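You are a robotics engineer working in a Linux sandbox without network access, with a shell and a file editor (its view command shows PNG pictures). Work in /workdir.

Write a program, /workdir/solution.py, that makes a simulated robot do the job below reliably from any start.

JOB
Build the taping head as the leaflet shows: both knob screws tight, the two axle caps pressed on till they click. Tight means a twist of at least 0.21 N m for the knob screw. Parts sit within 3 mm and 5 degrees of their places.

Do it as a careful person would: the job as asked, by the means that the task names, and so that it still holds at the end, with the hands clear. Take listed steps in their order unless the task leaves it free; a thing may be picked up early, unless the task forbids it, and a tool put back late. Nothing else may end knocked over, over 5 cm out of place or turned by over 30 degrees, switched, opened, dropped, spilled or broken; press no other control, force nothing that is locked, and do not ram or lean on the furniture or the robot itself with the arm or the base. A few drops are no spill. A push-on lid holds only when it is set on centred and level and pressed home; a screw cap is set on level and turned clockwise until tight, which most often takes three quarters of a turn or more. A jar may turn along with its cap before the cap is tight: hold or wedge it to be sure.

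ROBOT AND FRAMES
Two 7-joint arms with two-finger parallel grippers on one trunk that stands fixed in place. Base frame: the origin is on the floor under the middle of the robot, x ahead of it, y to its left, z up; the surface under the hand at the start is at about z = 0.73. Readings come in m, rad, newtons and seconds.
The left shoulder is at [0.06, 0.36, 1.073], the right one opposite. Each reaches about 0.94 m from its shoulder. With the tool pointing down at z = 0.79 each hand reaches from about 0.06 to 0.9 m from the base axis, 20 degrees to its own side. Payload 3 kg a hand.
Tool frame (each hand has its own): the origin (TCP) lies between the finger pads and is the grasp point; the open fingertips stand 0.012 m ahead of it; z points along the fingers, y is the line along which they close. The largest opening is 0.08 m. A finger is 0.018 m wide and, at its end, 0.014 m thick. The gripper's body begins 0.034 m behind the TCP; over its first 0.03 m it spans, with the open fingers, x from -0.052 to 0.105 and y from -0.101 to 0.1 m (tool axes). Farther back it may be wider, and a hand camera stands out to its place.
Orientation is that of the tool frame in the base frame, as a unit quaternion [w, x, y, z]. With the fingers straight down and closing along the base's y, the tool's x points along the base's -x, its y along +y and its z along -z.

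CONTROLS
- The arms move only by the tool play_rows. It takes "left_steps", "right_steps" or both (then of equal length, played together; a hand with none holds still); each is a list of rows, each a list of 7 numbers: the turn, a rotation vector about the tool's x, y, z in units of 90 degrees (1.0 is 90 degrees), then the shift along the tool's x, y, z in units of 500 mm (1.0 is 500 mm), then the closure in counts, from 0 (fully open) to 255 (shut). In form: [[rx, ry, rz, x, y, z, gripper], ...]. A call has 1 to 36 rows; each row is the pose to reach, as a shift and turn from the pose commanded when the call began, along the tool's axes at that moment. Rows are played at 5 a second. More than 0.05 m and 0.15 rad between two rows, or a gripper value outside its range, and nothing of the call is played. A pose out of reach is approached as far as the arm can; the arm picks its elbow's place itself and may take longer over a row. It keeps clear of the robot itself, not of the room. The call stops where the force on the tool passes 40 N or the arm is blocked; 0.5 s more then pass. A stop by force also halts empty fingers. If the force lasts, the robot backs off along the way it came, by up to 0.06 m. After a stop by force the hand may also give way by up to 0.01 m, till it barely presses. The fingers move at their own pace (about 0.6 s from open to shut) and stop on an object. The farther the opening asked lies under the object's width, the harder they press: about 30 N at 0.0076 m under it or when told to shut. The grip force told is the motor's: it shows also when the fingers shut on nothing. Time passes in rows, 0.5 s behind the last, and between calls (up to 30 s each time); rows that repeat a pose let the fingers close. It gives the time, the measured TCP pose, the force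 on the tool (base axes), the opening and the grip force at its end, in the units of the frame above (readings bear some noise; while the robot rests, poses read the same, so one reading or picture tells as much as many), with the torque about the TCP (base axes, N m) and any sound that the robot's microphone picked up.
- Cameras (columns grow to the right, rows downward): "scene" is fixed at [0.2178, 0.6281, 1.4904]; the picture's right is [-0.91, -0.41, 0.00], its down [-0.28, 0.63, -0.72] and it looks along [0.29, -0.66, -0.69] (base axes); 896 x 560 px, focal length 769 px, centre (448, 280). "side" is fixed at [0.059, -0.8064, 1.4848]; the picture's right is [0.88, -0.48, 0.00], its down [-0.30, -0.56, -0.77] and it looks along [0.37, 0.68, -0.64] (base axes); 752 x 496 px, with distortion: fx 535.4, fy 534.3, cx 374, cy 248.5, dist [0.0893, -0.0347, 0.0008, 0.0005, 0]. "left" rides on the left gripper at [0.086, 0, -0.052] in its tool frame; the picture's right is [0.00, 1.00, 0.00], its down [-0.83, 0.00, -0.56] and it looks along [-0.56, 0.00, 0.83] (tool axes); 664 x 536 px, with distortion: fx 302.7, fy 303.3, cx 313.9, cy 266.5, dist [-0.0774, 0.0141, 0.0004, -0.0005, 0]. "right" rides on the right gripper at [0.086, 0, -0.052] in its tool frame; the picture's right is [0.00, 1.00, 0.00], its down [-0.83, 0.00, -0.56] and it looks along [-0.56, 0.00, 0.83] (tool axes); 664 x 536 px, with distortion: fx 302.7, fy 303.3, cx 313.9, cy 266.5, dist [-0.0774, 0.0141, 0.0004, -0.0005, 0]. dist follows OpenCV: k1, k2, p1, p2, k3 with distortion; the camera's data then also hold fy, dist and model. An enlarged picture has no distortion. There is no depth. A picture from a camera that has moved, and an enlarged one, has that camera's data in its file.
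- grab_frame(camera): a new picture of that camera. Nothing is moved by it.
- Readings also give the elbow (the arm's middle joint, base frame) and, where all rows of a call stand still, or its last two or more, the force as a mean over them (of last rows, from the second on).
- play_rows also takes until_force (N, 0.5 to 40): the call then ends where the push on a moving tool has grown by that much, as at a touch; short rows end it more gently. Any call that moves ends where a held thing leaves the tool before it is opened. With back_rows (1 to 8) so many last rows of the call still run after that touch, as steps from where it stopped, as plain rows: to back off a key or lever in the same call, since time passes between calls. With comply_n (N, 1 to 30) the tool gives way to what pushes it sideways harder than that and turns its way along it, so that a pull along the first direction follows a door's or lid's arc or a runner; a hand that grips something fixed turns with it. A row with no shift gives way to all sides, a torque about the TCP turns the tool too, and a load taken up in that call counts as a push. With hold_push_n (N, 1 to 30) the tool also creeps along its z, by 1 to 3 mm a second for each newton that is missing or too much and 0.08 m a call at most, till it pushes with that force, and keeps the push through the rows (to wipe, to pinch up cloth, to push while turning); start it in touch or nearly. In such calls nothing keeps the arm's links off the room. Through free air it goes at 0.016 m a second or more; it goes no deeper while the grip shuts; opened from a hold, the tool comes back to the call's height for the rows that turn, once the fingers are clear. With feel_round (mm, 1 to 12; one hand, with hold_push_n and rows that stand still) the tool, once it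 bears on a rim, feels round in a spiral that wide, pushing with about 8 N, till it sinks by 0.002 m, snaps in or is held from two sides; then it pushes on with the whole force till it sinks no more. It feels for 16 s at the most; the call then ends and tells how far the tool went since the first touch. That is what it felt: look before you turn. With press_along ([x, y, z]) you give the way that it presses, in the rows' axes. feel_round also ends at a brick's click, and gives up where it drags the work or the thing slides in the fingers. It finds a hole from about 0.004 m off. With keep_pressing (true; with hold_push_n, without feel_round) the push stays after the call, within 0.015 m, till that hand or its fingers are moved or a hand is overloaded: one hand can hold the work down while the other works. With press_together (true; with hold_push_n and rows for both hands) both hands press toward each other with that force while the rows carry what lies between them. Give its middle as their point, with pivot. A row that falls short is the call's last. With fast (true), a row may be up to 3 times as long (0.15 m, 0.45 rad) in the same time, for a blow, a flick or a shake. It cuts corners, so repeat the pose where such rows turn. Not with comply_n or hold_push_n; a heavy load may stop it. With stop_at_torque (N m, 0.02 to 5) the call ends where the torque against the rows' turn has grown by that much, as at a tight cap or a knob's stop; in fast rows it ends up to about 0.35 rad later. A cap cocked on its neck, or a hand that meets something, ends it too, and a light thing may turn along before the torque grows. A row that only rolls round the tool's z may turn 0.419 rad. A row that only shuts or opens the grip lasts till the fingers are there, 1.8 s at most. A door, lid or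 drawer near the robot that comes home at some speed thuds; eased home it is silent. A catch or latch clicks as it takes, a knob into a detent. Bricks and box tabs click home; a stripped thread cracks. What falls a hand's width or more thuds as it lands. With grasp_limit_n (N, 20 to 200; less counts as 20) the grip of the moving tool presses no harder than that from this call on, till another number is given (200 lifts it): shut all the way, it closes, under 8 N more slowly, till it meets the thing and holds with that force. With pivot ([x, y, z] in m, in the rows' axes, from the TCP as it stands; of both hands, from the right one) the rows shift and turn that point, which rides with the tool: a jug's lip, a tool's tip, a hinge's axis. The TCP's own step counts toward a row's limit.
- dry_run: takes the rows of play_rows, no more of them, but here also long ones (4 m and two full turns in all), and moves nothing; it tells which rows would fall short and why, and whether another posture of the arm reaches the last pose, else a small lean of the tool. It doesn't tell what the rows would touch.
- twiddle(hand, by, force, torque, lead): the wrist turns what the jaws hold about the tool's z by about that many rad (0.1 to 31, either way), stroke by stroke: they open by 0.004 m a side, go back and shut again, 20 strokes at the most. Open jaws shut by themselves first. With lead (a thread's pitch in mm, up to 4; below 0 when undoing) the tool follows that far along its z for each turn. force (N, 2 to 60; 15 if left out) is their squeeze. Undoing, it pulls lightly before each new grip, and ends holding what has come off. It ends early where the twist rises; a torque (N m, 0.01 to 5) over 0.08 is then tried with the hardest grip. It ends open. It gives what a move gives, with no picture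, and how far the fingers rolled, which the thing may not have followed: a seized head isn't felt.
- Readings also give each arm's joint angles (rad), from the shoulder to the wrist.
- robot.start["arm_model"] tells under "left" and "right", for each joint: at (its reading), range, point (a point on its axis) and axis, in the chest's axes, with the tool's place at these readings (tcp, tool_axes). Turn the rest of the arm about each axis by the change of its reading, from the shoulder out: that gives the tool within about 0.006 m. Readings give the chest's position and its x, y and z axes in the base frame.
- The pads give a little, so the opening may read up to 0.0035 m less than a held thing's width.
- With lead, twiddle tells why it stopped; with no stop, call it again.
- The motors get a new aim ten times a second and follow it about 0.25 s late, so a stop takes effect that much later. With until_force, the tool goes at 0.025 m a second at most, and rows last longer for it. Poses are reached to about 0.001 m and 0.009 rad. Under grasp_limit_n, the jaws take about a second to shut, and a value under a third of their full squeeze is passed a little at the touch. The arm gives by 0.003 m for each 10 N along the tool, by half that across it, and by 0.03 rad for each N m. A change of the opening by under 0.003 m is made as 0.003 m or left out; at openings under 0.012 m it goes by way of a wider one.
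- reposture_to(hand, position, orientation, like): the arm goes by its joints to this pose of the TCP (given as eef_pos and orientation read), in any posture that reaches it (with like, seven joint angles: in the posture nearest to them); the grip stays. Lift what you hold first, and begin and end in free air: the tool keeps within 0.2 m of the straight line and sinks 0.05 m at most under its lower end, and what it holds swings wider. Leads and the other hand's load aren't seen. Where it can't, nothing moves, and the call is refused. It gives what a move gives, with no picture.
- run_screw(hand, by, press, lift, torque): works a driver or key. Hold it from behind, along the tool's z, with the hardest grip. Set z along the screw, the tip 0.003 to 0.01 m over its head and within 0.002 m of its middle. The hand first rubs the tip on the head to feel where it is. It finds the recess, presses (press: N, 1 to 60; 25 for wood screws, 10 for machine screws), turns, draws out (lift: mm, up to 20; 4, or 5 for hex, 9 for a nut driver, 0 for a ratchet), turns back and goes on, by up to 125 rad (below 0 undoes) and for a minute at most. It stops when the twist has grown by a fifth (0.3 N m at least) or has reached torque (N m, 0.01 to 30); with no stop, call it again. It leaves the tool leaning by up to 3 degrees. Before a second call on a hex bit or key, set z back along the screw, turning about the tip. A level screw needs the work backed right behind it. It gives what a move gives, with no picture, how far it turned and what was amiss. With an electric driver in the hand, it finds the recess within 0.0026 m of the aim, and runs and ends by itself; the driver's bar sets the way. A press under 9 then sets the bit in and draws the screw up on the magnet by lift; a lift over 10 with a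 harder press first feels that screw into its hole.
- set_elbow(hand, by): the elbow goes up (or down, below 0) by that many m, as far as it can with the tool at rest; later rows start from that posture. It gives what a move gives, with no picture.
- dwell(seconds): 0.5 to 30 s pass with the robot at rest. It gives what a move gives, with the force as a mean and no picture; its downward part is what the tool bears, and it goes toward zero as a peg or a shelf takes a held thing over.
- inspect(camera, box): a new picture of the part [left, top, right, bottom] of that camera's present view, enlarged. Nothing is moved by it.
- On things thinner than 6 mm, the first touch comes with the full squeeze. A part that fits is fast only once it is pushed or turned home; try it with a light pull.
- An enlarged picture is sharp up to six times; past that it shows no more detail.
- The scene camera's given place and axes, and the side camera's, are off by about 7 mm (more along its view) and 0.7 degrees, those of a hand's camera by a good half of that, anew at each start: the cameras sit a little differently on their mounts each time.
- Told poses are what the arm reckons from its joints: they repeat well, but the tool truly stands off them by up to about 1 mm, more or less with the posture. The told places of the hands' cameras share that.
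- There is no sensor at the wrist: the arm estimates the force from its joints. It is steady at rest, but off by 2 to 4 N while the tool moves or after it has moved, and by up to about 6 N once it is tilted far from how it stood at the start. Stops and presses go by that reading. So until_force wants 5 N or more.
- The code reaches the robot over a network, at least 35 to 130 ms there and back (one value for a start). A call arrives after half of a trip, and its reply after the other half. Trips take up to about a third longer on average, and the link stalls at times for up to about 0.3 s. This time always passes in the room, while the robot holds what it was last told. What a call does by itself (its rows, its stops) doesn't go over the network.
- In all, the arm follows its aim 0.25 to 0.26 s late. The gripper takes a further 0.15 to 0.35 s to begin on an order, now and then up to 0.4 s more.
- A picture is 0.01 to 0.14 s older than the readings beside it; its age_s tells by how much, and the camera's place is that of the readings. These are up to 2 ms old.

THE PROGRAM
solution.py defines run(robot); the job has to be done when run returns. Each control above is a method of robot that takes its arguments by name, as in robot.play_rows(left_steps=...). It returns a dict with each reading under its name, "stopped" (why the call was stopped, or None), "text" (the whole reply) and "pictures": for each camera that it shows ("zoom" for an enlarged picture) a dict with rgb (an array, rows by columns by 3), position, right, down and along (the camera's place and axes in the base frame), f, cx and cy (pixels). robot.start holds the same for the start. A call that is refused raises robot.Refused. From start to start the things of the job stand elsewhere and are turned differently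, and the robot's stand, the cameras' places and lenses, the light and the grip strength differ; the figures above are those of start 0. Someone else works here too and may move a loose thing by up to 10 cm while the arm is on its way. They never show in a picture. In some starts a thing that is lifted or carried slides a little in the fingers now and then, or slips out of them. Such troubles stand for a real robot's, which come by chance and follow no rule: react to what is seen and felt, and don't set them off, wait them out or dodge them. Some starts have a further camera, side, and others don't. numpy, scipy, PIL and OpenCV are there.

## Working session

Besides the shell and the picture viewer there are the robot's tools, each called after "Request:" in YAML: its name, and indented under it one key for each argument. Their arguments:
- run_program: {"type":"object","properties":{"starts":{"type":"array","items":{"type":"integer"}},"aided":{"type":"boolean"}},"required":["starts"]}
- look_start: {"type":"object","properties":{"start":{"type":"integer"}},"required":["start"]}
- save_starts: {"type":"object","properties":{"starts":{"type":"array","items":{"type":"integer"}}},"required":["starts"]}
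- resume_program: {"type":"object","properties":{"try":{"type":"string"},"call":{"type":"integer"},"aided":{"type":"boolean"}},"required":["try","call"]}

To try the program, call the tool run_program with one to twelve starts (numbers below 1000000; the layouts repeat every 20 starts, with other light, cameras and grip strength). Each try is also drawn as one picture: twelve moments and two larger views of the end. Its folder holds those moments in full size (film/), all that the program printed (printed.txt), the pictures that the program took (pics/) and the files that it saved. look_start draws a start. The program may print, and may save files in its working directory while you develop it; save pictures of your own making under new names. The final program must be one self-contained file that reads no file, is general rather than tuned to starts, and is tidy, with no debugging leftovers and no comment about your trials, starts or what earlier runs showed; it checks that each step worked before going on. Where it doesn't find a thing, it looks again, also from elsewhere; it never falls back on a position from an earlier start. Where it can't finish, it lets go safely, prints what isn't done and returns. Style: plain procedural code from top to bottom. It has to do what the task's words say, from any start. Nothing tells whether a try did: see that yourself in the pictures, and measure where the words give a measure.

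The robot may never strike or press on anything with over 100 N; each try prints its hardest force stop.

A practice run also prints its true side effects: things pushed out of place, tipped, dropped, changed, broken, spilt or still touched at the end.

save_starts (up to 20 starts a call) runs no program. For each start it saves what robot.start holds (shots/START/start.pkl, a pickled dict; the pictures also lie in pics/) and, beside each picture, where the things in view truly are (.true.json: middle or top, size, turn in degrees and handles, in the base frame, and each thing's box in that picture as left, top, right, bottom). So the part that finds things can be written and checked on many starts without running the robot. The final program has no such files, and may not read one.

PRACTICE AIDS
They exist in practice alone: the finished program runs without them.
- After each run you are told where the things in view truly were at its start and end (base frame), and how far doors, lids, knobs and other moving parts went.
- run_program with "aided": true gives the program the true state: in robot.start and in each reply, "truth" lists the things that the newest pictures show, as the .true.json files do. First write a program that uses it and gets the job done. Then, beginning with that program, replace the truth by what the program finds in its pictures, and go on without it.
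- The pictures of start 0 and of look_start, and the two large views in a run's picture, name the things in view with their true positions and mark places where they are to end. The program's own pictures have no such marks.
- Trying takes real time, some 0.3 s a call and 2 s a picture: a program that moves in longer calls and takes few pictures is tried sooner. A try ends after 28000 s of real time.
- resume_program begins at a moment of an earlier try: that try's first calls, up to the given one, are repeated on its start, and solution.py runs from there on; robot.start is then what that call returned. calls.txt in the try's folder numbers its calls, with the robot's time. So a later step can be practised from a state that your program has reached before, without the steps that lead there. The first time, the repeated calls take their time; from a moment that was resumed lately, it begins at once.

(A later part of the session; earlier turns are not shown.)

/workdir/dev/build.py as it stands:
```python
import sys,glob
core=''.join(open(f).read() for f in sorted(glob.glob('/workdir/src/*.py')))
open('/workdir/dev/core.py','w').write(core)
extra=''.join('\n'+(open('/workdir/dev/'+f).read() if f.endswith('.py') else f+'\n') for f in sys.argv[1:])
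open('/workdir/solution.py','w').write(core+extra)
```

```bash
cd /workdir; grep -v "fit measure_thing\|fit gone\|truly\|fit grip\|until_force': 10} |  |" runs/063_start299/log.txt | cut -c1-200 | head -70
```

```text
[287 0s] ===== step 5 guide
[287 0s]  > tip_frame 
[294 415s]   approach ('right', '[ 0.4111 -0.0697  0.8245]y0t0.1', 'z', array([-0.,  0., -1.]), 'd', array([0., 0.]))
[300 428s]  < tip_frame = True cpu0.5
[300 428s]  > look_for  (guide@[0.464 0.011 0.755])
[309 441s]   find guide ['[0.479 0.018 0.754] 0.80/1.32 t90', '[0.479 0.018 0.755] 0.82/1.14 t90', '[0.479 0.018 0.755] 0.83/1.08 t90', '[0.482 0.02  0.742] 0.49/0.94 t90', '[0.657 0.007 0.763] 0.42/0
[312 453s]   < confirmed = (guide@[0.479 0.018 0.755]) cpu0.1
[312 453s]  < look_for = None cpu7.4
[312 453s]   > tip_frame 
[317 464s]    approach ('right', '[ 0.4996 -0.043   0.8243]y-0t0.1', 'z', array([ 0.,  0., -1.]), 'd', array([0., 0.]))
[323 477s]   < tip_frame = True cpu0.5
[323 477s]   > look_for  (guide@[0.479 0.018 0.755])
[332 490s]    find guide ['[0.463 0.009 0.754] 0.77/1.31 t90', '[0.463 0.009 0.755] 0.79/1.13 t89', '[0.463 0.009 0.755] 0.79/1.07 t89', '[0.465 0.011 0.742] 0.52/1.00 t90', '[0.657 0.008 0.763] 0.39/
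[335 502s]    < confirmed = (guide@[0.464 0.009 0.755]) cpu0.1
[335 502s]   < look_for = None cpu7.6
[335 502s]    > tip_frame 
[342 521s]     approach ('left', '[ 0.4654 -0.0987  0.8243]y-90t0.2', 'z', array([-0.,  0., -1.]), 'd', array([0., 0.]))
[348 535s]    < tip_frame = True cpu0.5
[348 535s]    > look_for  (guide@[0.464 0.009 0.755])
[357 550s]     find guide ['[0.553 0.199 0.742] 0.78/1.34 t90', '[0.553 0.198 0.743] 0.84/1.20 t89', '[0.248 0.099 0.763] 0.31/0.73 t0']
[360 562s]     < confirmed = (guide@[0.553 0.199 0.743]) cpu0.1
[360 562s]    < look_for = None cpu6.9
[362 562s]    < next_move = (guide@[0.553 0.199 0.743], left, [0.568  0.1834 0.7478]y-46t30.0, ([0.4695 0.3916 0.742 ]y0t90.0, [0.4739 0.3751 0.742 ]y30t90.0, [0.486  0.3631 0.742 ]y60t90.0, [0.5025 0
[362 562s]   < next_move = (guide@[0.553 0.199 0.743], left, [0.568  0.1834 0.7478]y-46t30.0, ([0.4695 0.3916 0.742 ]y0t90.0, [0.4739 0.3751 0.742 ]y30t90.0, [0.486  0.3631 0.742 ]y60t90.0, [0.5025 0.
[362 562s]  < next_move = (guide@[0.553 0.199 0.743], left, [0.568  0.1834 0.7478]y-46t30.0, ([0.4695 0.3916 0.742 ]y0t90.0, [0.4739 0.3751 0.742 ]y30t90.0, [0.486  0.3631 0.742 ]y60t90.0, [0.5025 0.3
[362 562s] < next_move = (guide@[0.553 0.199 0.743], left, [0.568  0.1834 0.7478]y-46t30.0, ([0.4695 0.3916 0.742 ]y0t90.0, [0.4739 0.3751 0.742 ]y30t90.0, [0.486  0.3631 0.742 ]y60t90.0, [0.5025 0.35
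[362 562s] > take  left guide@[0.553 0.199 0.743] [-0.0052  0.      0.054 ]y-0t59.8
[372 579s]  < grasp = True cpu0.0
[373 583s] < take = True cpu0.3
[373 583s] > put  left None ([0.4695 0.3916 0.742 ]y0t90.0, [0.4739 0.3751 0.742 ]y30t90.0, [0.486  0.3631 0.742 ]y60t90.0, [0.5025 0.3586 0.742 ]y90t90.0, [0.519  0.3631 0.742 ]y-240t90.0)
[380 592s]  < line_up = [0.319  0.0202 0.742 ]y-120t90.0 cpu0.1
[380 592s]  residual [ 0.   0.3 10.1]
[381 594s]  lowered True [-0.  -0.8  0.8]
[381 594s] < put = [0.319  0.0202 0.742 ]y-120t90.0 cpu0.2
[381 594s] > leave  left [0.319  0.0202 0.742 ]y-120t90.0
[384 598s] < leave = None cpu0.1
[386 598s] < next_move = (guide@[ 0.308 -0.012  0.742], left, [ 0.2966 -0.0311  0.747 ]y-120t45.0, ([0.4532 0.0015 0.7442]y-93t0.1), head@[ 0.456 -0.055  0.78 ]) cpu0.3
[386 598s] > take  left guide@[ 0.308 -0.012  0.742] [-0.0047  0.      0.0553]y-0t44.8
[396 610s]  < grasp = True cpu0.0
[397 614s] < take = True cpu0.4
[397 614s] > put  left head@[ 0.456 -0.055  0.78 ] ([-0.056  -0.006   0.0137]y-0t0.0)
[403 621s]   play_rows {} | left hand out of reach, approached as far as the arm can: row 2 (row 2: joint 6 at its end (1 is at the shoulder); short by 0.006 m and 0.0 rad) | F [-0.7, 0.0, 2.6] M [0.3
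[406 622s]   play_rows {} | left hand out of reach, approached as far as the arm can: row 1 (row 1: joint 6 at its end (1 is at the shoulder); short by 0.008 m and 0.0 rad) | F [-0.3, -0.6, 2.0] M [0.
[406 622s]  < line_up = None cpu0.9
[407 622s]  dry left left hand would fall short: row 2, 3 (row 2: joint 6 at its end (1 is at the shoulder); short by 0.114 m and 0.0 rad; another posture of the arm reaches the las
[407 622s] < put = None cpu1.0
[407 622s] > set_aside  left
[407 622s]  > put  left None ([0.5025 0.3916 0.73  ]y0t0.0, [0.5025 0.1716 0.73  ]y0t0.0, [ 0.3025 -0.0084  0.73  ]y0t0.0, [ 0.6025 -0.6084  0.73  ]y0t0.0, [ 0.5225 -0.6684  0.73  ]y0t0.0)
[414 632s]   < line_up = [0.5025 0.3916 0.73  ]y-50t0.0 cpu0.1
[414 632s]   residual [0.3 0.8 9.5]
[415 633s]   lowered True [-0.5 -0.7  0.6]
[415 633s]  < put = [0.5025 0.3916 0.73  ]y-50t0.0 cpu0.4
[415 633s]  > leave  left [0.5025 0.3916 0.73  ]y-50t0.0
[418 638s]  < leave = None cpu0.1
[418 638s] < set_aside = None cpu0.5
[419 638s]  dry left left hand would fall short: row 2, 3, 4 (row 2: joint 5, 6 at its end (1 is at the shoulder); short by 0.008 m and 0.314 rad; another posture of the arm reaches
[420 638s]  dry left left hand would fall short: row 2, 3, 4 (row 2: joint 6, 7 at its end (1 is at the shoulder); short by 0.006 m and 0.349 rad; another posture of the arm reaches
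[421 638s]  dry left left hand would fall short: row 2, 3, 4 (row 2: joint 5, 6 at its end (1 is at the shoulder); short by 0.011 m and 0.541 rad; another posture of the arm reaches
[422 638s]  dry left left hand would fall short: row 3, 4, 5 (row 3: joint 6, 7 at its end (1 is at the shoulder); short by 0.008 m and 0.506 rad; another posture of the arm reaches
[423 638s]  dry left left hand would fall short: row 1, 2, 3, 4 (row 1: joint 5, 6 at its end (1 is at the shoulder); short by 0.005 m and 0.297 rad; another posture of the arm reac
[424 638s]  dry left left hand would fall short: row 3, 4, 5, 6 (row 3: joint 6, 7 at its end (1 is at the shoulder); short by 0.004 m and 0.209 rad; another posture of the arm reac
[425 638s]  dry left left hand would fall short: row 1, 2, 3, 4, 5 (row 1: joint 5, 6 at its end (1 is at the shoulder); short by 0.003 m and 0.157 rad; another posture of the arm r
[426 638s]  dry left left hand would fall short: row 1, 3 (row 1: joint 5, 6 at its end (1 is at the shoulder); short by 0.006 m and 0.14 rad; another posture of the arm reaches the
[427 638s]  dry left left hand would fall short: row 2, 3, 4 (row 2: joint 6, 7 at its end (1 is at the shoulder); short by 0.005 m and 0.14 rad; another posture of the arm reaches 
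[428 638s]  dry left left hand would fall short: row 2, 3, 4 (row 2: joint 5, 6 at its end (1 is at the shoulder); short by 0.011 m and 0.384 rad; another posture of the arm reaches
[429 638s]  dry left left hand would fall short: row 3, 4, 5 (row 3: joint 6, 7 at its end (1 is at the shoulder); short by 0.006 m and 0.332 rad; another posture of the arm reaches
[430 638s]  dry left left hand would fall short: row 1, 2, 3, 4 (row 1: joint 5, 6 at its end (1 is at the shoulder); short by 0.005 m and 0.244 rad; another posture of the arm reac
[431 638s]  dry left left hand would fall short: row 2, 3, 4 (row 2: joint 5, 6 at its end (1 is at the shoulder); short by 0.011 m and 0.506 rad; another posture of the arm reaches
[432 638s]  dry left left hand would fall short: row 1, 2, 3, 4, 5 (row 1: joint 5, 6 at its end (1 is at the shoulder); short by 0.002 m and 0.087 rad; another posture of the arm r
[434 638s] < next_move = (guide@[0.503 0.391 0.763], left, [0.502  0.3899 0.7871]y49t10.0, ([0.4536 0.0014 0.7445]y-93t0.1), head@[ 0.457 -0.055  0.78 ]) cpu0.7
```

```bash
cd /workdir; grep -v "fit measure_thing\|fit gone\|truly\|until_force': 10} |  |\| dry " runs/063_start299/log.txt | awk -F'[[ ]' '$2>=434' | cut -c1-260 | head -60
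```

```text
[434 638s] < next_move = (guide@[0.503 0.391 0.763], left, [0.502  0.3899 0.7871]y49t10.0, ([0.4536 0.0014 0.7445]y-93t0.1), head@[ 0.457 -0.055  0.78 ]) cpu0.7
[434 638s] > take  left guide@[0.503 0.391 0.763] [-0.001   0.      0.0569]y0t10.0
[444 654s]  < grasp = True cpu0.0
[445 657s] < take = True cpu0.3
[445 657s] > put  left head@[ 0.457 -0.055  0.78 ] ([-0.056  -0.006   0.0137]y-0t0.0)
[448 662s]   play_rows {} | heard: thud / stopped in row 20 (left hand): the held thing left the tool; the commanded pose is now the measured one | F [0.0, 1.0, 0.0] M [-0.02, -0.13, 0.03] gap 0.0 z 0.9217
[449 664s]   dwell {'seconds': 1} | heard: thud, thud, thud, thud | F [-1.1, 0.0, -1.6] M [0.03, -0.26, -0.18] gap 0.0197 z 1.0377
[450 665s]   travel FAILED left [0.454  0.0027 0.9213]y-103t10.0 at [0.4679 0.1229 0.9516]y-54t10.2
[450 665s]   HOVER left False 0.131 [0.454  0.0027 0.8019]y-103t10.0
[450 665s]  < line_up = None cpu0.1
[450 665s] < put = None cpu0.1
[450 665s] > leave  left None
[452 668s]  > look_for  (guide@[0.469 0.122 0.927])
[461 681s]   find guide ['[ 0.373 -0.167  0.837] 0.33/0.71 t90']
[467 699s]      MULTI 0.40 d[7.  1.7 0.5]
[470 704s]      MULTI 0.44 d[ 1.3 -8.7  0.1]
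[470 704s]   < confirmed = () cpu0.9
[498 737s]   find guide []
[498 737s]   < confirmed = () cpu0.0
[498 737s]   > tip_frame 
[505 762s]    approach ('left', '[0.4536 0.0012 0.8248]y-93t0.1', 'z', array([-0.,  0., -1.]), 'd', array([0., 0.]))
[511 775s]   < tip_frame = True cpu0.5
[537 805s]   find guide ['[0.993 0.359 0.763] 0.46/0.73 t0']
[542 825s]      MULTI 0.27 d[-8.3  1.  -0.1]
[545 829s]      MULTI 0.27 d[ 7.8 -0.   0.1]
[545 829s]   < confirmed = () cpu0.7
[545 829s]   > tip_frame 
[552 841s]    approach ('right', '[ 0.4093 -0.0654  0.8246]y-4t0.1', 'z', array([-0.,  0., -1.]), 'd', array([0., 0.]))
[558 854s]   < tip_frame = True cpu0.5
[586 889s]   find guide []
[586 889s]   < confirmed = () cpu0.0
[588 903s] > tip_frame 
[593 911s]  approach ('left', '[0.4551 0.0041 0.824 ]y-95t0.0', 'z', array([ 0.,  0., -1.]), 'd', array([0., 0.]))
[599 924s] < tip_frame = True cpu0.5
[599 924s] HEAD [ 0.4568 -0.0503  0.7305]y-95t0.1
[599 924s] end
```

View /workdir/runs/063_start299/film.png

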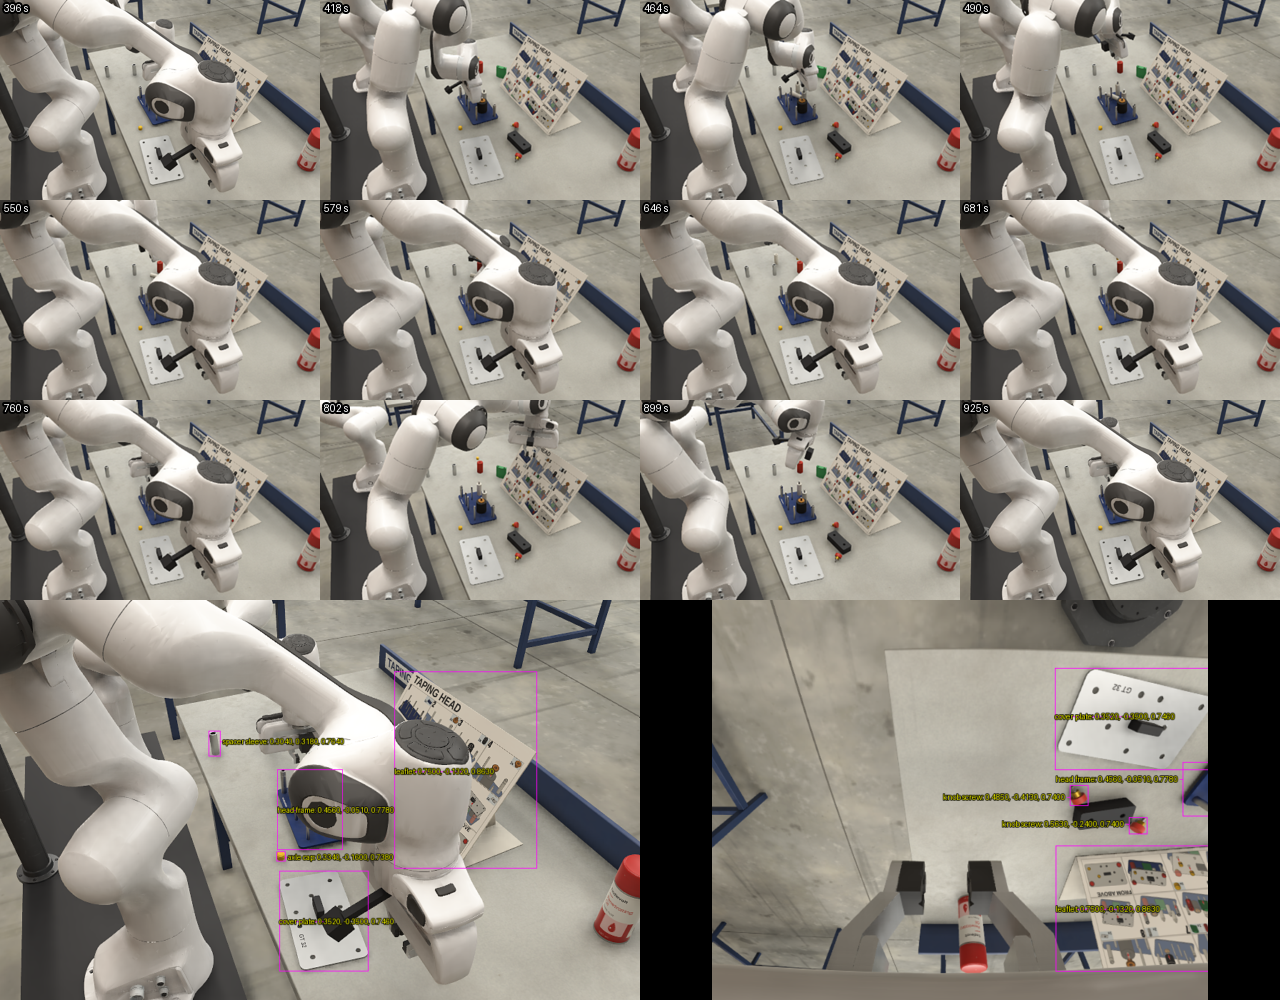

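```bash
cd /workdir/dev && python build.py && cd .. && awk 'length>120' solution.py | wc -l && python -m pyflakes solution.py 2>&1 | head; python - <<'EOF'
import ast,re
s=open('/workdir/solution.py').read(); t=ast.parse(s)
names=[n.name for n in t.body if isinstance(n,ast.FunctionDef)]+[x.id for n in t.body if isinstance(n,ast.Assign) for g in n.targets for x in ast.walk(g) if isinstance(x,ast.Name)]
print("unused:",[n for n in names if len(re.findall(r'\b'+n+r'\b',s))<2])
EOF
cp solution.py dev/sol_064.py; rm -rf dev/src_064; cp -r src dev/src_064; diff dev/sol_056.py solution.py
```

```text
0
python3.13: No module named pyflakes
unused: ['run']
1208a1209
>     One that has fallen into the frame comes first, before others shut it in.
1212c1213,1214
<     parts = sorted(things(kind), key=lambda thing: tilt_of(thing["T"]))
---
>     strays = [thing for thing in things(kind) if is_on_frame(thing) and not is_covered()]
>     parts = sorted(strays or things(kind), key=lambda thing: tilt_of(thing["T"]))
1221d1222
<     strays = [thing for thing in parts if is_on_frame(thing)]
1462c1463,1464
<     set_jaws(robot, hand, opening)
---
>     if set_jaws(robot, hand, opening)["stopped"]:  # a jolt halts the jaws
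>         set_jaws(robot, hand, opening)
1680a1683,1687
> # The ways to tip the frame: the bearing of the edge that stays down, how far out it lies, the pin to hold, the angle.
> TIPS = [(90, 63, CHUTE_PINS[1], 27), (270, 63, GUIDE_PINS[1], 27),
>         (180, 113, PRESS_PIN, 30), (0, 113, GUIDE_PINS[2], 30)] * 2
> 
> 
1682c1689
<     """Tips the frame by a pin, to each side in turn, so that a part that has fallen in slides off the deck.
---
>     """Tips the frame by a pin, over each edge in turn, so that a part that has fallen in slides off the deck.
1686c1693
<     if not things("head") or is_covered() or any(map(holds, HANDS)) or head().get("tips") == 6:
---
>     if not things("head") or is_covered() or any(map(holds, HANDS)) or head().get("tips") == len(TIPS):
1689,1693c1696,1700
<     pin, side = (CHUTE_PINS[1], 1) if head()["tips"] % 2 else (GUIDE_PINS[1], -1)
<     edge = head()["T"] @ pose([0, side * 0.063, 0.002])
<     angles = [*range(0, 27, 3), *[27] * 8, *range(24, -1, -3)]
<     arc = np.array([edge @ pose(rotation=turn("x", -side * a * DEG)) @ inv(edge) for a in angles])
<     holds_on_pin = [pose(np.array([*pin, PIN_TOP - 2]) * MM, pointing(yaw * DEG)) for yaw in (90, -90)]
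---
>     bearing, out, pin, most = TIPS[head()["tips"] - 1]
>     edge = head()["T"] @ pose(rotation=turn("z", bearing * DEG)) @ pose([out * MM, 0, 0.002])
>     angles = [*range(0, most, 3), *[most] * 8, *range(most - 3, -1, -3)]
>     arc = np.array([edge @ pose(rotation=turn("y", a * DEG)) @ inv(edge) for a in angles])
>     holds_on_pin = [pose(np.array([*pin, PIN_TOP - 1]) * MM, pointing((bearing + flip) * DEG)) for flip in (0, 180)]
1759c1766
<     """Presses the cap down. Tells whether it was heard to snap on."""
---
>     """Presses on the cap, from 4 mm over where it is to go."""
1761d1767
<     return any("snap" in sound or "click" in sound for sound in SOUNDS)
1764c1770,1782
< FASTENERS = {"screw": tighten, "cap": click_on}
---
> def click_on_with_tips(robot, hand, cap):
>     """Presses a cap that sits on its pin with the shut fingertips, which cannot lever it off."""
>     set_jaws(robot, hand, 0)
>     tool = pose(middle(cap), ARMS[hand]["tool"][:3, :3])
>     move(robot, hand, aloft(tool, boxes_of(hand), skin_of(cap)[:, 2].max() + 0.004), rest=1)
>     click_on(robot, hand)
>     rise(robot, hand)
> 
> 
> def has_snapped():
>     """Whether the cap has been heard to snap on, and not to pop off after that."""
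>     heard = re.findall("snap|click|pop", " ".join(SOUNDS))
>     return bool(heard) and heard[-1] != "pop"
1786,1789c1804,1809
<     fast = kind not in FASTENERS
<     for _ in range(3):
<         if holds(hand) and kind in FASTENERS:
<             fast = FASTENERS[kind](robot, hand)
---
>     tight = False
>     for _ in range(4):
>         if holds(hand) and kind == "screw":
>             tight = tighten(robot, hand)
>         elif holds(hand) and kind == "cap":
>             click_on(robot, hand)
1794c1814
<         if fast and gap < max(0.002, stop - 0.004):
---
>         if gap < max(0.002, stop - 0.004) and {"screw": tight, "cap": has_snapped()}.get(kind, True):
1796a1817,1819
>         if kind == "cap":
>             click_on_with_tips(robot, hand, thing)
>             continue
1799c1822
<         if grasp(robot, hand, thing, grip) and kind not in FASTENERS:
---
>         if grasp(robot, hand, thing, grip) and kind != "screw":
1847a1871,1872
>             elif not plan and is_on_frame(thing) and tip_frame(robot):
>                 look_for(robot, [thing])
```

Request:
run_program:
  starts: [312,313,314,315,316,317,318,319,321,322,325,328]

```text
start 312: the program ran to its end; ended at 1469 s after 766 calls; force stops 0; side effects: none; picture: runs/064_start312/film.png
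truly, at the start (base frame, m): head frame middle [0.528, -0.037, 0.778], turned -89.0 degrees; spacer sleeve middle [0.393, 0.146, 0.764], turned 116.0 degrees; spacer sleeve middle [0.502, 0.215, 0.764], turned 82.0 degrees; guide roller middle [0.394, -0.003, 0.763], turned 79.0 degrees; guide roller middle [0.673, -0.055, 0.763], turned -41.0 degrees; guide roller middle [0.459, 0.377, 0.763], turned 107.0 degrees; wiper roller middle [0.426, 0.047, 0.763], turned -89.0 degrees; press roller middle [0.619, 0.252, 0.758], turned 103.0 degrees; flanged bush middle [0.783, 0.254, 0.739], turned -178.0 degrees; flanged bush middle [0.432, 0.214, 0.739], turned -90.0 degrees; tape chute middle [0.553, 0.169, 0.763], turned 2.0 degrees; cover plate middle [0.509, -0.305, 0.746], turned -90.0 degrees; knob screw middle [0.664, -0.171, 0.74], turned -69.0 degrees; knob screw middle [0.654, -0.406, 0.74], turned 39.0 degrees; axle cap middle [0.391, -0.206, 0.738], turned 57.0 degrees; axle cap middle [0.407, -0.16, 0.738], turned 34.0 degrees
truly, at the end (base frame, m): head frame middle [0.522, -0.037, 0.778], turned -91.0 degrees; spacer sleeve middle [0.475, 0.062, 0.777], turned 112.0 degrees; spacer sleeve middle [0.57, -0.136, 0.777], turned 53.0 degrees; guide roller middle [0.567, -0.026, 0.776], turned 141.0 degrees; guide roller middle [0.566, 0.051, 0.776], turned -5.0 degrees; guide roller middle [0.517, 0.019, 0.776], turned 64.0 degrees; wiper roller middle [0.484, -0.129, 0.776], turned -167.0 degrees; press roller middle [0.532, -0.081, 0.777], turned 88.0 degrees; flanged bush middle [0.532, -0.081, 0.752], turned 132.0 degrees; flanged bush middle [0.532, -0.081, 0.801], turned -121.0 degrees; tape chute middle [0.478, -0.034, 0.776], turned -91.0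 degrees; cover plate middle [0.522, -0.038, 0.826], turned -90.0 degrees; knob screw middle [0.57, -0.135, 0.821], turned -125.0 degrees; knob screw middle [0.475, 0.061, 0.821], turned 105.0 degrees; axle cap middle [0.532, -0.081, 0.825], turned 68.0 degrees; axle cap middle [0.484, -0.129, 0.825], turned 52.0 degrees

start 313: the program ran to its end; ended at 1094 s after 570 calls; force stops 0; side effects: none; picture: runs/064_start313/film.png
truly, at the start (base frame, m): head frame middle [0.571, 0.061, 0.778], turned -76.0 degrees; spacer sleeve middle [0.367, 0.326, 0.764], turned -62.0 degrees; spacer sleeve middle [0.608, 0.432, 0.764], turned 16.0 degrees; guide roller middle [0.348, 0.003, 0.763], turned -87.0 degrees; guide roller middle [0.405, 0.394, 0.763], turned -152.0 degrees; guide roller middle [0.449, 0.22, 0.763], turned -150.0 degrees; wiper roller middle [0.527, 0.262, 0.763], turned 136.0 degrees; press roller middle [0.429, 0.132, 0.758], turned 148.0 degrees; flanged bush middle [0.36, 0.064, 0.739], turned 159.0 degrees; flanged bush middle [0.376, 0.236, 0.739], turned -113.0 degrees; tape chute middle [0.442, 0.325, 0.763], turned 125.0 degrees; cover plate middle [0.411, -0.251, 0.746], turned 97.0 degrees; knob screw middle [0.609, -0.279, 0.74], turned -142.0 degrees; knob screw middle [0.524, -0.13, 0.74], turned 75.0 degrees; axle cap middle [0.605, -0.199, 0.738], turned -158.0 degrees; axle cap middle [0.599, -0.148, 0.738], turned -91.0 degrees
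truly, at the end (base frame, m): head frame middle [0.571, 0.061, 0.778], turned -76.0 degrees; spacer sleeve middle [0.641, -0.022, 0.777], turned -159.0 degrees; spacer sleeve middle [0.501, 0.144, 0.777], turned -9.0 degrees; guide roller middle [0.591, 0.156, 0.776], turned -108.0 degrees; guide roller middle [0.552, 0.113, 0.776], turned 173.0 degrees; guide roller middle [0.611, 0.083, 0.776], turned -165.0 degrees; wiper roller middle [0.556, -0.038, 0.776], turned 109.0 degrees; press roller middle [0.591, 0.02, 0.777], turned -121.0 degrees; flanged bush middle [0.591, 0.02, 0.752], turned -162.0 degrees; flanged bush middle [0.591, 0.02, 0.801], turned -63.0 degrees; tape chute middle [0.528, 0.052, 0.776], turned -76.0 degrees; cover plate middle [0.571, 0.06, 0.826], turned -76.0 degrees; knob screw middle [0.501, 0.144, 0.821], turned -31.0 degrees; knob screw middle [0.641, -0.023, 0.821], turned -78.0 degrees; axle cap middle [0.592, 0.02, 0.825], turned -132.0 degrees; axle cap middle [0.557, -0.038, 0.825], turned -72.0 degrees

start 314: the program ran to its end; ended at 1259 s after 655 calls; force stops 0; side effects: none; picture: runs/064_start314/film.png
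truly, at the start (base frame, m): head frame middle [0.549, -0.153, 0.778], turned -91.0 degrees; spacer sleeve middle [0.406, 0.277, 0.764], turned -140.0 degrees; spacer sleeve middle [0.513, 0.231, 0.764], turned 170.0 degrees; guide roller middle [0.451, 0.114, 0.763], turned 47.0 degrees; guide roller middle [0.386, -0.075, 0.763], turned -30.0 degrees; guide roller middle [0.584, 0.0, 0.763], turned -22.0 degrees; wiper roller middle [0.397, 0.174, 0.763], turned 29.0 degrees; press roller middle [0.585, 0.231, 0.758], turned -102.0 degrees; flanged bush middle [0.438, -0.125, 0.739], turned 61.0 degrees; flanged bush middle [0.492, 0.173, 0.739], turned -86.0 degrees; tape chute middle [0.589, 0.064, 0.763], turned 32.0 degrees; cover plate middle [0.461, -0.437, 0.746], turned 94.0 degrees; knob screw middle [0.398, -0.216, 0.74], turned 86.0 degrees; knob screw middle [0.652, -0.574, 0.74], turned -43.0 degrees; axle cap middle [0.435, -0.274, 0.738], turned 22.0 degrees; axle cap middle [0.643, -0.186, 0.738], turned -52.0 degrees
truly, at the end (base frame, m): head frame middle [0.549, -0.153, 0.778], turned -90.0 degrees; spacer sleeve middle [0.596, -0.252, 0.777], turned 179.0 degrees; spacer sleeve middle [0.501, -0.055, 0.777], turned 135.0 degrees; guide roller middle [0.591, -0.065, 0.776], turned 44.0 degrees; guide roller middle [0.593, -0.142, 0.776], turned -14.0 degrees; guide roller middle [0.543, -0.097, 0.776], turned 12.0 degrees; wiper roller middle [0.511, -0.245, 0.776], turned -21.0 degrees; press roller middle [0.558, -0.197, 0.777], turned 145.0 degrees; flanged bush middle [0.558, -0.197, 0.752], turned 10.0 degrees; flanged bush middle [0.558, -0.197, 0.801], turned -20.0 degrees; tape chute middle [0.504, -0.151, 0.776], turned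 -90.0 degrees; cover plate middle [0.549, -0.153, 0.826], turned -90.0 degrees; knob screw middle [0.501, -0.055, 0.821], turned -168.0 degrees; knob screw middle [0.596, -0.251, 0.821], turned -53.0 degrees; axle cap middle [0.558, -0.197, 0.825], turned 26.0 degrees; axle cap middle [0.51, -0.245, 0.825], turned 19.0 degrees

start 315: the program ran to its end; ended at 1255 s after 756 calls; force stops 0; side effects: none; picture: runs/064_start315/film.png
truly, at the start (base frame, m): head frame middle [0.391, 0.03, 0.778], turned -178.0 degrees; spacer sleeve middle [0.295, 0.175, 0.764], turned 88.0 degrees; spacer sleeve middle [0.499, 0.219, 0.764], turned 91.0 degrees; guide roller middle [0.259, -0.131, 0.763], turned -91.0 degrees; guide roller middle [0.248, 0.268, 0.763], turned -49.0 degrees; guide roller middle [0.402, 0.195, 0.763], turned 103.0 degrees; wiper roller middle [0.53, 0.317, 0.763], turned 53.0 degrees; press roller middle [0.361, 0.421, 0.758], turned 136.0 degrees; flanged bush middle [0.429, -0.111, 0.739], turned 132.0 degrees; flanged bush middle [0.353, 0.147, 0.739], turned -69.0 degrees; tape chute middle [0.655, 0.266, 0.763], turned 81.0 degrees; cover plate middle [0.317, -0.286, 0.746], turned -93.0 degrees; knob screw middle [0.575, -0.31, 0.74], turned 64.0 degrees; knob screw middle [0.554, -0.268, 0.74], turned -17.0 degrees; axle cap middle [0.452, -0.16, 0.738], turned -174.0 degrees; axle cap middle [0.306, -0.134, 0.738], turned 113.0 degrees
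truly, at the end (base frame, m): head frame middle [0.391, 0.03, 0.778], turned -178.0 degrees; spacer sleeve middle [0.294, -0.022, 0.777], turned 35.0 degrees; spacer sleeve middle [0.487, 0.081, 0.777], turned 75.0 degrees; guide roller middle [0.404, -0.014, 0.776], turned -58.0 degrees; guide roller middle [0.446, 0.038, 0.776], turned -97.0 degrees; guide roller middle [0.48, -0.01, 0.776], turned 87.0 degrees; wiper roller middle [0.298, 0.065, 0.776], turned -1.0 degrees; press roller middle [0.347, 0.018, 0.777], turned 67.0 degrees; flanged bush middle [0.347, 0.018, 0.752], turned 150.0 degrees; flanged bush middle [0.347, 0.018, 0.801], turned 153.0 degrees; tape chute middle [0.391, 0.074, 0.776], turned -178.0 degrees; cover plate middle [0.39, 0.03, 0.826], turned -178.0 degrees; knob screw middle [0.487, 0.081, 0.821], turned 155.0 degrees; knob screw middle [0.294, -0.022, 0.821], turned 154.0 degrees; axle cap middle [0.347, 0.018, 0.825], turned 175.0 degrees; axle cap middle [0.297, 0.065, 0.825], turned 130.0 degrees

start 316: the program ran to its end; ended at 1052 s after 591 calls; force stops 0; side effects: none; picture: runs/064_start316/film.png
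truly, at the start (base frame, m): head frame middle [0.545, -0.09, 0.778], turned -79.0 degrees; spacer sleeve middle [0.336, -0.141, 0.764], turned 8.0 degrees; spacer sleeve middle [0.569, 0.163, 0.764], turned 103.0 degrees; guide roller middle [0.35, -0.027, 0.763], turned -100.0 degrees; guide roller middle [0.408, 0.058, 0.763], turned 149.0 degrees; guide roller middle [0.422, 0.196, 0.763], turned 118.0 degrees; wiper roller middle [0.565, 0.263, 0.763], turned -52.0 degrees; press roller middle [0.489, 0.185, 0.758], turned 179.0 degrees; flanged bush middle [0.411, -0.009, 0.739], turned 144.0 degrees; flanged bush middle [0.461, 0.12, 0.739], turned -106.0 degrees; tape chute middle [0.483, 0.33, 0.763], turned -111.0 degrees; cover plate middle [0.42, -0.467, 0.746], turned 89.0 degrees; knob screw middle [0.402, -0.104, 0.74], turned -124.0 degrees; knob screw middle [0.682, -0.385, 0.74], turned -22.0 degrees; axle cap middle [0.361, -0.278, 0.738], turned 96.0 degrees; axle cap middle [0.411, -0.179, 0.738], turned -33.0 degrees
truly, at the end (base frame, m): head frame middle [0.545, -0.09, 0.778], turned -79.0 degrees; spacer sleeve middle [0.612, -0.177, 0.777], turned 4.0 degrees; spacer sleeve middle [0.478, -0.004, 0.777], turned 86.0 degrees; guide roller middle [0.528, -0.036, 0.776], turned -85.0 degrees; guide roller middle [0.586, -0.07, 0.776], turned 151.0 degrees; guide roller middle [0.569, 0.004, 0.776], turned 111.0 degrees; wiper roller middle [0.526, -0.188, 0.776], turned -100.0 degrees; press roller middle [0.563, -0.131, 0.777], turned 159.0 degrees; flanged bush middle [0.563, -0.131, 0.752], turned 62.0 degrees; flanged bush middle [0.563, -0.131, 0.801], turned -99.0 degrees; tape chute middle [0.501, -0.097, 0.776], turned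 -79.0 degrees; cover plate middle [0.545, -0.09, 0.826], turned -79.0 degrees; knob screw middle [0.478, -0.004, 0.821], turned -46.0 degrees; knob screw middle [0.611, -0.177, 0.821], turned 115.0 degrees; axle cap middle [0.526, -0.188, 0.825], turned 111.0 degrees; axle cap middle [0.563, -0.131, 0.825], turned -7.0 degrees

start 317: the program ran to its end; ended at 1138 s after 598 calls; force stops 0; side effects: none; picture: runs/064_start317/film.png
truly, at the start (base frame, m): head frame middle [0.41, -0.109, 0.778], turned -85.0 degrees; spacer sleeve middle [0.544, -0.155, 0.764], turned 12.0 degrees; spacer sleeve middle [0.504, 0.151, 0.764], turned 2.0 degrees; guide roller middle [0.247, -0.037, 0.763], turned -151.0 degrees; guide roller middle [0.32, 0.32, 0.763], turned -142.0 degrees; guide roller middle [0.263, 0.061, 0.763], turned -73.0 degrees; wiper roller middle [0.549, 0.095, 0.763], turned 50.0 degrees; press roller middle [0.463, 0.224, 0.758], turned -26.0 degrees; flanged bush middle [0.453, 0.099, 0.739], turned -143.0 degrees; flanged bush middle [0.378, 0.166, 0.739], turned -109.0 degrees; tape chute middle [0.253, -0.197, 0.763], turned -127.0 degrees; cover plate middle [0.324, -0.45, 0.746], turned 112.0 degrees; knob screw middle [0.544, -0.435, 0.74], turned 155.0 degrees; knob screw middle [0.452, -0.257, 0.74], turned 163.0 degrees; axle cap middle [0.252, -0.123, 0.738], turned 87.0 degrees; axle cap middle [0.533, -0.085, 0.738], turned 65.0 degrees
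truly, at the end (base frame, m): head frame middle [0.41, -0.11, 0.778], turned -86.0 degrees; spacer sleeve middle [0.465, -0.204, 0.777], turned 63.0 degrees; spacer sleeve middle [0.355, -0.016, 0.777], turned 4.0 degrees; guide roller middle [0.445, -0.019, 0.776], turned 164.0 degrees; guide roller middle [0.4, -0.055, 0.776], turned -115.0 degrees; guide roller middle [0.453, -0.095, 0.776], turned -108.0 degrees; wiper roller middle [0.379, -0.205, 0.776], turned -24.0 degrees; press roller middle [0.424, -0.153, 0.777], turned -29.0 degrees; flanged bush middle [0.423, -0.153, 0.752], turned -112.0 degrees; flanged bush middle [0.423, -0.153, 0.801], turned -97.0 degrees; tape chute middle [0.365, -0.112, 0.776], turned -86.0 degrees; cover plate middle [0.41, -0.111, 0.826], turned -86.0 degrees; knob screw middle [0.465, -0.204, 0.821], turned -33.0 degrees; knob screw middle [0.355, -0.016, 0.821], turned 29.0 degrees; axle cap middle [0.379, -0.205, 0.825], turned 142.0 degrees; axle cap middle [0.423, -0.153, 0.825], turned -4.0 degrees

start 318: the program ran to its end; ended at 1119 s after 623 calls; force stops 0; side effects: none; picture: runs/064_start318/film.png
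truly, at the start (base frame, m): head frame middle [0.521, 0.011, 0.778], turned 179.0 degrees; spacer sleeve middle [0.655, 0.215, 0.764], turned -77.0 degrees; spacer sleeve middle [0.497, 0.221, 0.764], turned 78.0 degrees; guide roller middle [0.518, 0.394, 0.763], turned -115.0 degrees; guide roller middle [0.488, 0.142, 0.763], turned 0.0 degrees; guide roller middle [0.341, 0.187, 0.763], turned 168.0 degrees; wiper roller middle [0.618, 0.354, 0.763], turned -123.0 degrees; press roller middle [0.44, 0.506, 0.758], turned -63.0 degrees; flanged bush middle [0.403, 0.238, 0.739], turned -68.0 degrees; flanged bush middle [0.498, 0.313, 0.739], turned -89.0 degrees; tape chute middle [0.555, 0.304, 0.763], turned 116.0 degrees; cover plate middle [0.404, -0.249, 0.746], turned -89.0 degrees; knob screw middle [0.675, -0.196, 0.74], turned 38.0 degrees; knob screw middle [0.512, -0.129, 0.74], turned 158.0 degrees; axle cap middle [0.344, -0.084, 0.738], turned 22.0 degrees; axle cap middle [0.721, -0.136, 0.738], turned -95.0 degrees
truly, at the end (base frame, m): head frame middle [0.521, 0.01, 0.778], turned 179.0 degrees; spacer sleeve middle [0.422, -0.037, 0.777], turned -150.0 degrees; spacer sleeve middle [0.62, 0.057, 0.777], turned 77.0 degrees; guide roller middle [0.609, -0.033, 0.776], turned -171.0 degrees; guide roller middle [0.532, -0.034, 0.776], turned -2.0 degrees; guide roller middle [0.577, 0.016, 0.776], turned 161.0 degrees; wiper roller middle [0.43, 0.05, 0.776], turned -171.0 degrees; press roller middle [0.477, 0.002, 0.777], turned -135.0 degrees; flanged bush middle [0.477, 0.001, 0.752], turned -157.0 degrees; flanged bush middle [0.477, 0.001, 0.801], turned -18.0 degrees; tape chute middle [0.524, 0.055, 0.776], turned 179.0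 degrees; cover plate middle [0.521, 0.011, 0.826], turned 179.0 degrees; knob screw middle [0.422, -0.036, 0.821], turned 160.0 degrees; knob screw middle [0.62, 0.057, 0.821], turned -26.0 degrees; axle cap middle [0.477, 0.001, 0.825], turned 23.0 degrees; axle cap middle [0.429, 0.05, 0.825], turned -100.0 degrees

start 319: the program ran to its end; ended at 1355 s after 775 calls; force stops 0; side effects: none; picture: runs/064_start319/film.png
truly, at the start (base frame, m): head frame middle [0.457, -0.054, 0.778], turned -90.0 degrees; spacer sleeve middle [0.452, 0.277, 0.764], turned -85.0 degrees; spacer sleeve middle [0.304, 0.318, 0.764], turned 37.0 degrees; guide roller middle [0.362, 0.102, 0.763], turned -158.0 degrees; guide roller middle [0.485, 0.214, 0.763], turned 87.0 degrees; guide roller middle [0.513, 0.114, 0.763], turned 48.0 degrees; wiper roller middle [0.599, 0.248, 0.763], turned 113.0 degrees; press roller middle [0.525, 0.323, 0.758], turned -132.0 degrees; flanged bush middle [0.603, -0.022, 0.739], turned 28.0 degrees; flanged bush middle [0.379, 0.252, 0.739], turned -86.0 degrees; tape chute middle [0.685, 0.151, 0.763], turned 129.0 degrees; cover plate middle [0.352, -0.35, 0.746], turned -99.0 degrees; knob screw middle [0.563, -0.24, 0.74], turned 134.0 degrees; knob screw middle [0.485, -0.413, 0.74], turned -177.0 degrees; axle cap middle [0.586, -0.133, 0.738], turned 157.0 degrees; axle cap middle [0.334, -0.16, 0.738], turned 70.0 degrees
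truly, at the end (base frame, m): head frame middle [0.456, -0.054, 0.778], turned -90.0 degrees; spacer sleeve middle [0.408, 0.044, 0.777], turned -113.0 degrees; spacer sleeve middle [0.503, -0.153, 0.777], turned -88.0 degrees; guide roller middle [0.498, 0.034, 0.776], turned -158.0 degrees; guide roller middle [0.5, -0.042, 0.776], turned 56.0 degrees; guide roller middle [0.45, 0.002, 0.776], turned 38.0 degrees; wiper roller middle [0.417, -0.146, 0.776], turned 69.0 degrees; press roller middle [0.466, -0.098, 0.777], turned 112.0 degrees; flanged bush middle [0.466, -0.098, 0.752], turned -64.0 degrees; flanged bush middle [0.466, -0.098, 0.801], turned -165.0 degrees; tape chute middle [0.411, -0.052, 0.776], turned -90.0 degrees; cover plate middle [0.456, -0.055, 0.826], turned -90.0 degrees; knob screw middle [0.408, 0.044, 0.821], turned 143.0 degrees; knob screw middle [0.503, -0.152, 0.821], turned -67.0 degrees; axle cap middle [0.466, -0.098, 0.825], turned 139.0 degrees; axle cap middle [0.417, -0.146, 0.825], turned 98.0 degrees

start 321: the program ran to its end; ended at 1138 s after 588 calls; force stops 0; side effects: none; picture: runs/064_start321/film.png
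truly, at the start (base frame, m): head frame middle [0.442, -0.01, 0.778], turned 91.0 degrees; spacer sleeve middle [0.423, 0.381, 0.764], turned -168.0 degrees; spacer sleeve middle [0.567, 0.071, 0.764], turned 18.0 degrees; guide roller middle [0.554, 0.25, 0.763], turned 62.0 degrees; guide roller middle [0.603, -0.039, 0.763], turned -14.0 degrees; guide roller middle [0.703, 0.215, 0.763], turned 39.0 degrees; wiper roller middle [0.454, 0.325, 0.763], turned -173.0 degrees; press roller middle [0.478, 0.175, 0.758], turned 20.0 degrees; flanged bush middle [0.337, 0.025, 0.739], turned 26.0 degrees; flanged bush middle [0.367, 0.151, 0.739], turned -102.0 degrees; tape chute middle [0.348, 0.257, 0.763], turned 26.0 degrees; cover plate middle [0.376, -0.314, 0.746], turned -92.0 degrees; knob screw middle [0.542, -0.243, 0.74], turned -42.0 degrees; knob screw middle [0.575, -0.2, 0.74], turned -151.0 degrees; axle cap middle [0.599, 0.014, 0.738], turned 147.0 degrees; axle cap middle [0.461, -0.163, 0.738], turned -30.0 degrees
truly, at the end (base frame, m): head frame middle [0.44, -0.011, 0.778], turned 91.0 degrees; spacer sleeve middle [0.49, -0.108, 0.777], turned 134.0 degrees; spacer sleeve middle [0.391, 0.086, 0.777], turned 60.0 degrees; guide roller middle [0.4, -0.1, 0.776], turned 22.0 degrees; guide roller middle [0.396, -0.024, 0.776], turned -121.0 degrees; guide roller middle [0.447, -0.067, 0.776], turned -62.0 degrees; wiper roller middle [0.477, 0.081, 0.776], turned 159.0 degrees; press roller middle [0.429, 0.032, 0.777], turned 1.0 degrees; flanged bush middle [0.43, 0.032, 0.752], turned -36.0 degrees; flanged bush middle [0.43, 0.032, 0.801], turned -52.0 degrees; tape chute middle [0.485, -0.012, 0.776], turned 91.0 degrees; cover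 plate middle [0.44, -0.011, 0.826], turned 91.0 degrees; knob screw middle [0.49, -0.109, 0.821], turned -41.0 degrees; knob screw middle [0.391, 0.086, 0.821], turned -92.0 degrees; axle cap middle [0.43, 0.033, 0.825], turned -118.0 degrees; axle cap middle [0.477, 0.081, 0.825], turned -28.0 degrees

start 322: the program ran to its end; ended at 1171 s after 654 calls; force stops 1, the hardest at 40 N; side effects: none; picture: runs/064_start322/film.png
truly, at the start (base frame, m): head frame middle [0.401, -0.082, 0.778], turned -87.0 degrees; spacer sleeve middle [0.511, -0.221, 0.764], turned -172.0 degrees; spacer sleeve middle [0.56, 0.13, 0.764], turned -13.0 degrees; guide roller middle [0.41, 0.148, 0.763], turned -124.0 degrees; guide roller middle [0.539, -0.021, 0.763], turned -128.0 degrees; guide roller middle [0.254, 0.141, 0.763], turned -73.0 degrees; wiper roller middle [0.265, 0.228, 0.763], turned -46.0 degrees; press roller middle [0.466, 0.238, 0.758], turned 113.0 degrees; flanged bush middle [0.482, 0.104, 0.739], turned 131.0 degrees; flanged bush middle [0.288, 0.091, 0.739], turned -80.0 degrees; tape chute middle [0.267, -0.051, 0.763], turned -104.0 degrees; cover plate middle [0.311, -0.401, 0.746], turned -97.0 degrees; knob screw middle [0.539, -0.16, 0.74], turned 59.0 degrees; knob screw middle [0.438, -0.267, 0.74], turned -169.0 degrees; axle cap middle [0.522, -0.31, 0.738], turned -166.0 degrees; axle cap middle [0.411, -0.552, 0.738], turned -36.0 degrees
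truly, at the end (base frame, m): head frame middle [0.4, -0.082, 0.778], turned -86.0 degrees; spacer sleeve middle [0.454, -0.176, 0.777], turned 161.0 degrees; spacer sleeve middle [0.345, 0.013, 0.777], turned -56.0 degrees; guide roller middle [0.436, 0.009, 0.776], turned -131.0 degrees; guide roller middle [0.443, -0.067, 0.776], turned 172.0 degrees; guide roller middle [0.39, -0.027, 0.776], turned -172.0 degrees; wiper roller middle [0.368, -0.176, 0.776], turned -120.0 degrees; press roller middle [0.413, -0.124, 0.777], turned 106.0 degrees; flanged bush middle [0.412, -0.125, 0.752], turned -176.0 degrees; flanged bush middle [0.413, -0.125, 0.801], turned -97.0 degrees; tape chute middle [0.355, -0.082, 0.776], turned -86.0 degrees; cover plate middle [0.4, -0.081, 0.826], turned -86.0 degrees; knob screw middle [0.345, 0.013, 0.821], turned -64.0 degrees; knob screw middle [0.454, -0.176, 0.821], turned -55.0 degrees; axle cap middle [0.368, -0.176, 0.825], turned -140.0 degrees; axle cap middle [0.413, -0.125, 0.825], turned 29.0 degrees

start 325: the program ran to its end; ended at 1133 s after 610 calls; force stops 0; side effects: none; picture: runs/064_start325/film.png
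truly, at the start (base frame, m): head frame middle [0.56, -0.11, 0.778], turned 87.0 degrees; spacer sleeve middle [0.567, 0.215, 0.764], turned -45.0 degrees; spacer sleeve middle [0.472, 0.141, 0.764], turned 78.0 degrees; guide roller middle [0.399, -0.222, 0.763], turned -106.0 degrees; guide roller middle [0.415, -0.133, 0.763], turned -122.0 degrees; guide roller middle [0.548, 0.075, 0.763], turned 122.0 degrees; wiper roller middle [0.543, 0.135, 0.763], turned -56.0 degrees; press roller middle [0.643, 0.054, 0.758], turned 76.0 degrees; flanged bush middle [0.44, 0.249, 0.739], turned -101.0 degrees; flanged bush middle [0.459, 0.076, 0.739], turned -57.0 degrees; tape chute middle [0.538, 0.315, 0.763], turned 135.0 degrees; cover plate middle [0.457, -0.408, 0.746], turned -102.0 degrees; knob screw middle [0.701, -0.243, 0.74], turned 12.0 degrees; knob screw middle [0.706, -0.437, 0.74], turned 77.0 degrees; axle cap middle [0.608, -0.272, 0.738], turned 174.0 degrees; axle cap middle [0.669, -0.475, 0.738], turned 69.0 degrees
truly, at the end (base frame, m): head frame middle [0.559, -0.11, 0.778], turned 87.0 degrees; spacer sleeve middle [0.516, -0.009, 0.777], turned -68.0 degrees; spacer sleeve middle [0.603, -0.209, 0.777], turned 43.0 degrees; guide roller middle [0.515, -0.12, 0.776], turned -102.0 degrees; guide roller middle [0.563, -0.166, 0.776], turned -84.0 degrees; guide roller middle [0.514, -0.195, 0.776], turned 100.0 degrees; wiper roller middle [0.602, -0.02, 0.776], turned -100.0 degrees; press roller middle [0.551, -0.066, 0.777], turned 54.0 degrees; flanged bush middle [0.552, -0.066, 0.752], turned -72.0 degrees; flanged bush middle [0.551, -0.066, 0.801], turned -13.0 degrees; tape chute middle [0.604, -0.114, 0.776], turned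 88.0 degrees; cover plate middle [0.559, -0.109, 0.826], turned 87.0 degrees; knob screw middle [0.603, -0.21, 0.821], turned -131.0 degrees; knob screw middle [0.516, -0.01, 0.821], turned 163.0 degrees; axle cap middle [0.602, -0.02, 0.825], turned 121.0 degrees; axle cap middle [0.551, -0.065, 0.825], turned 146.0 degrees

start 328: the program ran to its end; ended at 434 s after 287 calls; force stops 0; side effects: none; picture: runs/064_start328/film.png
truly, at the start (base frame, m): head frame middle [0.382, -0.18, 0.778], turned -87.0 degrees; spacer sleeve middle [0.466, 0.079, 0.764], turned -73.0 degrees; spacer sleeve middle [0.516, 0.026, 0.764], turned -171.0 degrees; guide roller middle [0.51, -0.26, 0.763], turned 22.0 degrees; guide roller middle [0.598, 0.15, 0.763], turned -156.0 degrees; guide roller middle [0.529, -0.159, 0.763], turned -42.0 degrees; wiper roller middle [0.32, 0.221, 0.763], turned 1.0 degrees; press roller middle [0.306, 0.037, 0.758], turned 2.0 degrees; flanged bush middle [0.435, 0.014, 0.739], turned 37.0 degrees; flanged bush middle [0.241, 0.115, 0.739], turned -81.0 degrees; tape chute middle [0.269, -0.037, 0.763], turned 79.0 degrees; cover plate middle [0.307, -0.54, 0.746], turned 94.0 degrees; knob screw middle [0.423, -0.471, 0.74], turned -13.0 degrees; knob screw middle [0.555, -0.474, 0.74], turned -76.0 degrees; axle cap middle [0.522, -0.404, 0.738], turned 39.0 degrees; axle cap middle [0.277, -0.219, 0.738], turned 115.0 degrees
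truly, at the end (base frame, m): head frame middle [0.382, -0.18, 0.778], turned -87.0 degrees; spacer sleeve middle [0.466, 0.079, 0.764], turned -73.0 degrees; spacer sleeve middle [0.416, 0.155, 0.764], turned -146.0 degrees; guide roller middle [0.425, -0.166, 0.776], turned 53.0 degrees; guide roller middle [0.415, -0.039, 0.749], turned -160.0 degrees; guide roller middle [0.42, -0.091, 0.776], turned -19.0 degrees; wiper roller middle [0.32, 0.221, 0.763], turned 1.0 degrees; press roller middle [0.393, -0.224, 0.777], turned -9.0 degrees; flanged bush middle [0.393, -0.224, 0.752], turned 66.0 degrees; flanged bush middle [0.393, -0.224, 0.801], turned -119.0 degrees; tape chute middle [0.269, -0.037, 0.763], turned 79.0 degrees; cover plate middle [0.307, -0.54, 0.746], turned 94.0 degrees; knob screw middle [0.423, -0.471, 0.74], turned -13.0 degrees; knob screw middle [0.555, -0.474, 0.74], turned -76.0 degrees; axle cap middle [0.522, -0.404, 0.738], turned 39.0 degrees; axle cap middle [0.231, -0.272, 0.738], turned 118.0 degrees
Stopped: no way was found to take the guide roller to its place.
Not fitted: guide roller, wiper roller, tape chute, spacer sleeve, spacer sleeve, cover plate, knob screw, knob screw, axle cap, axle cap
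```

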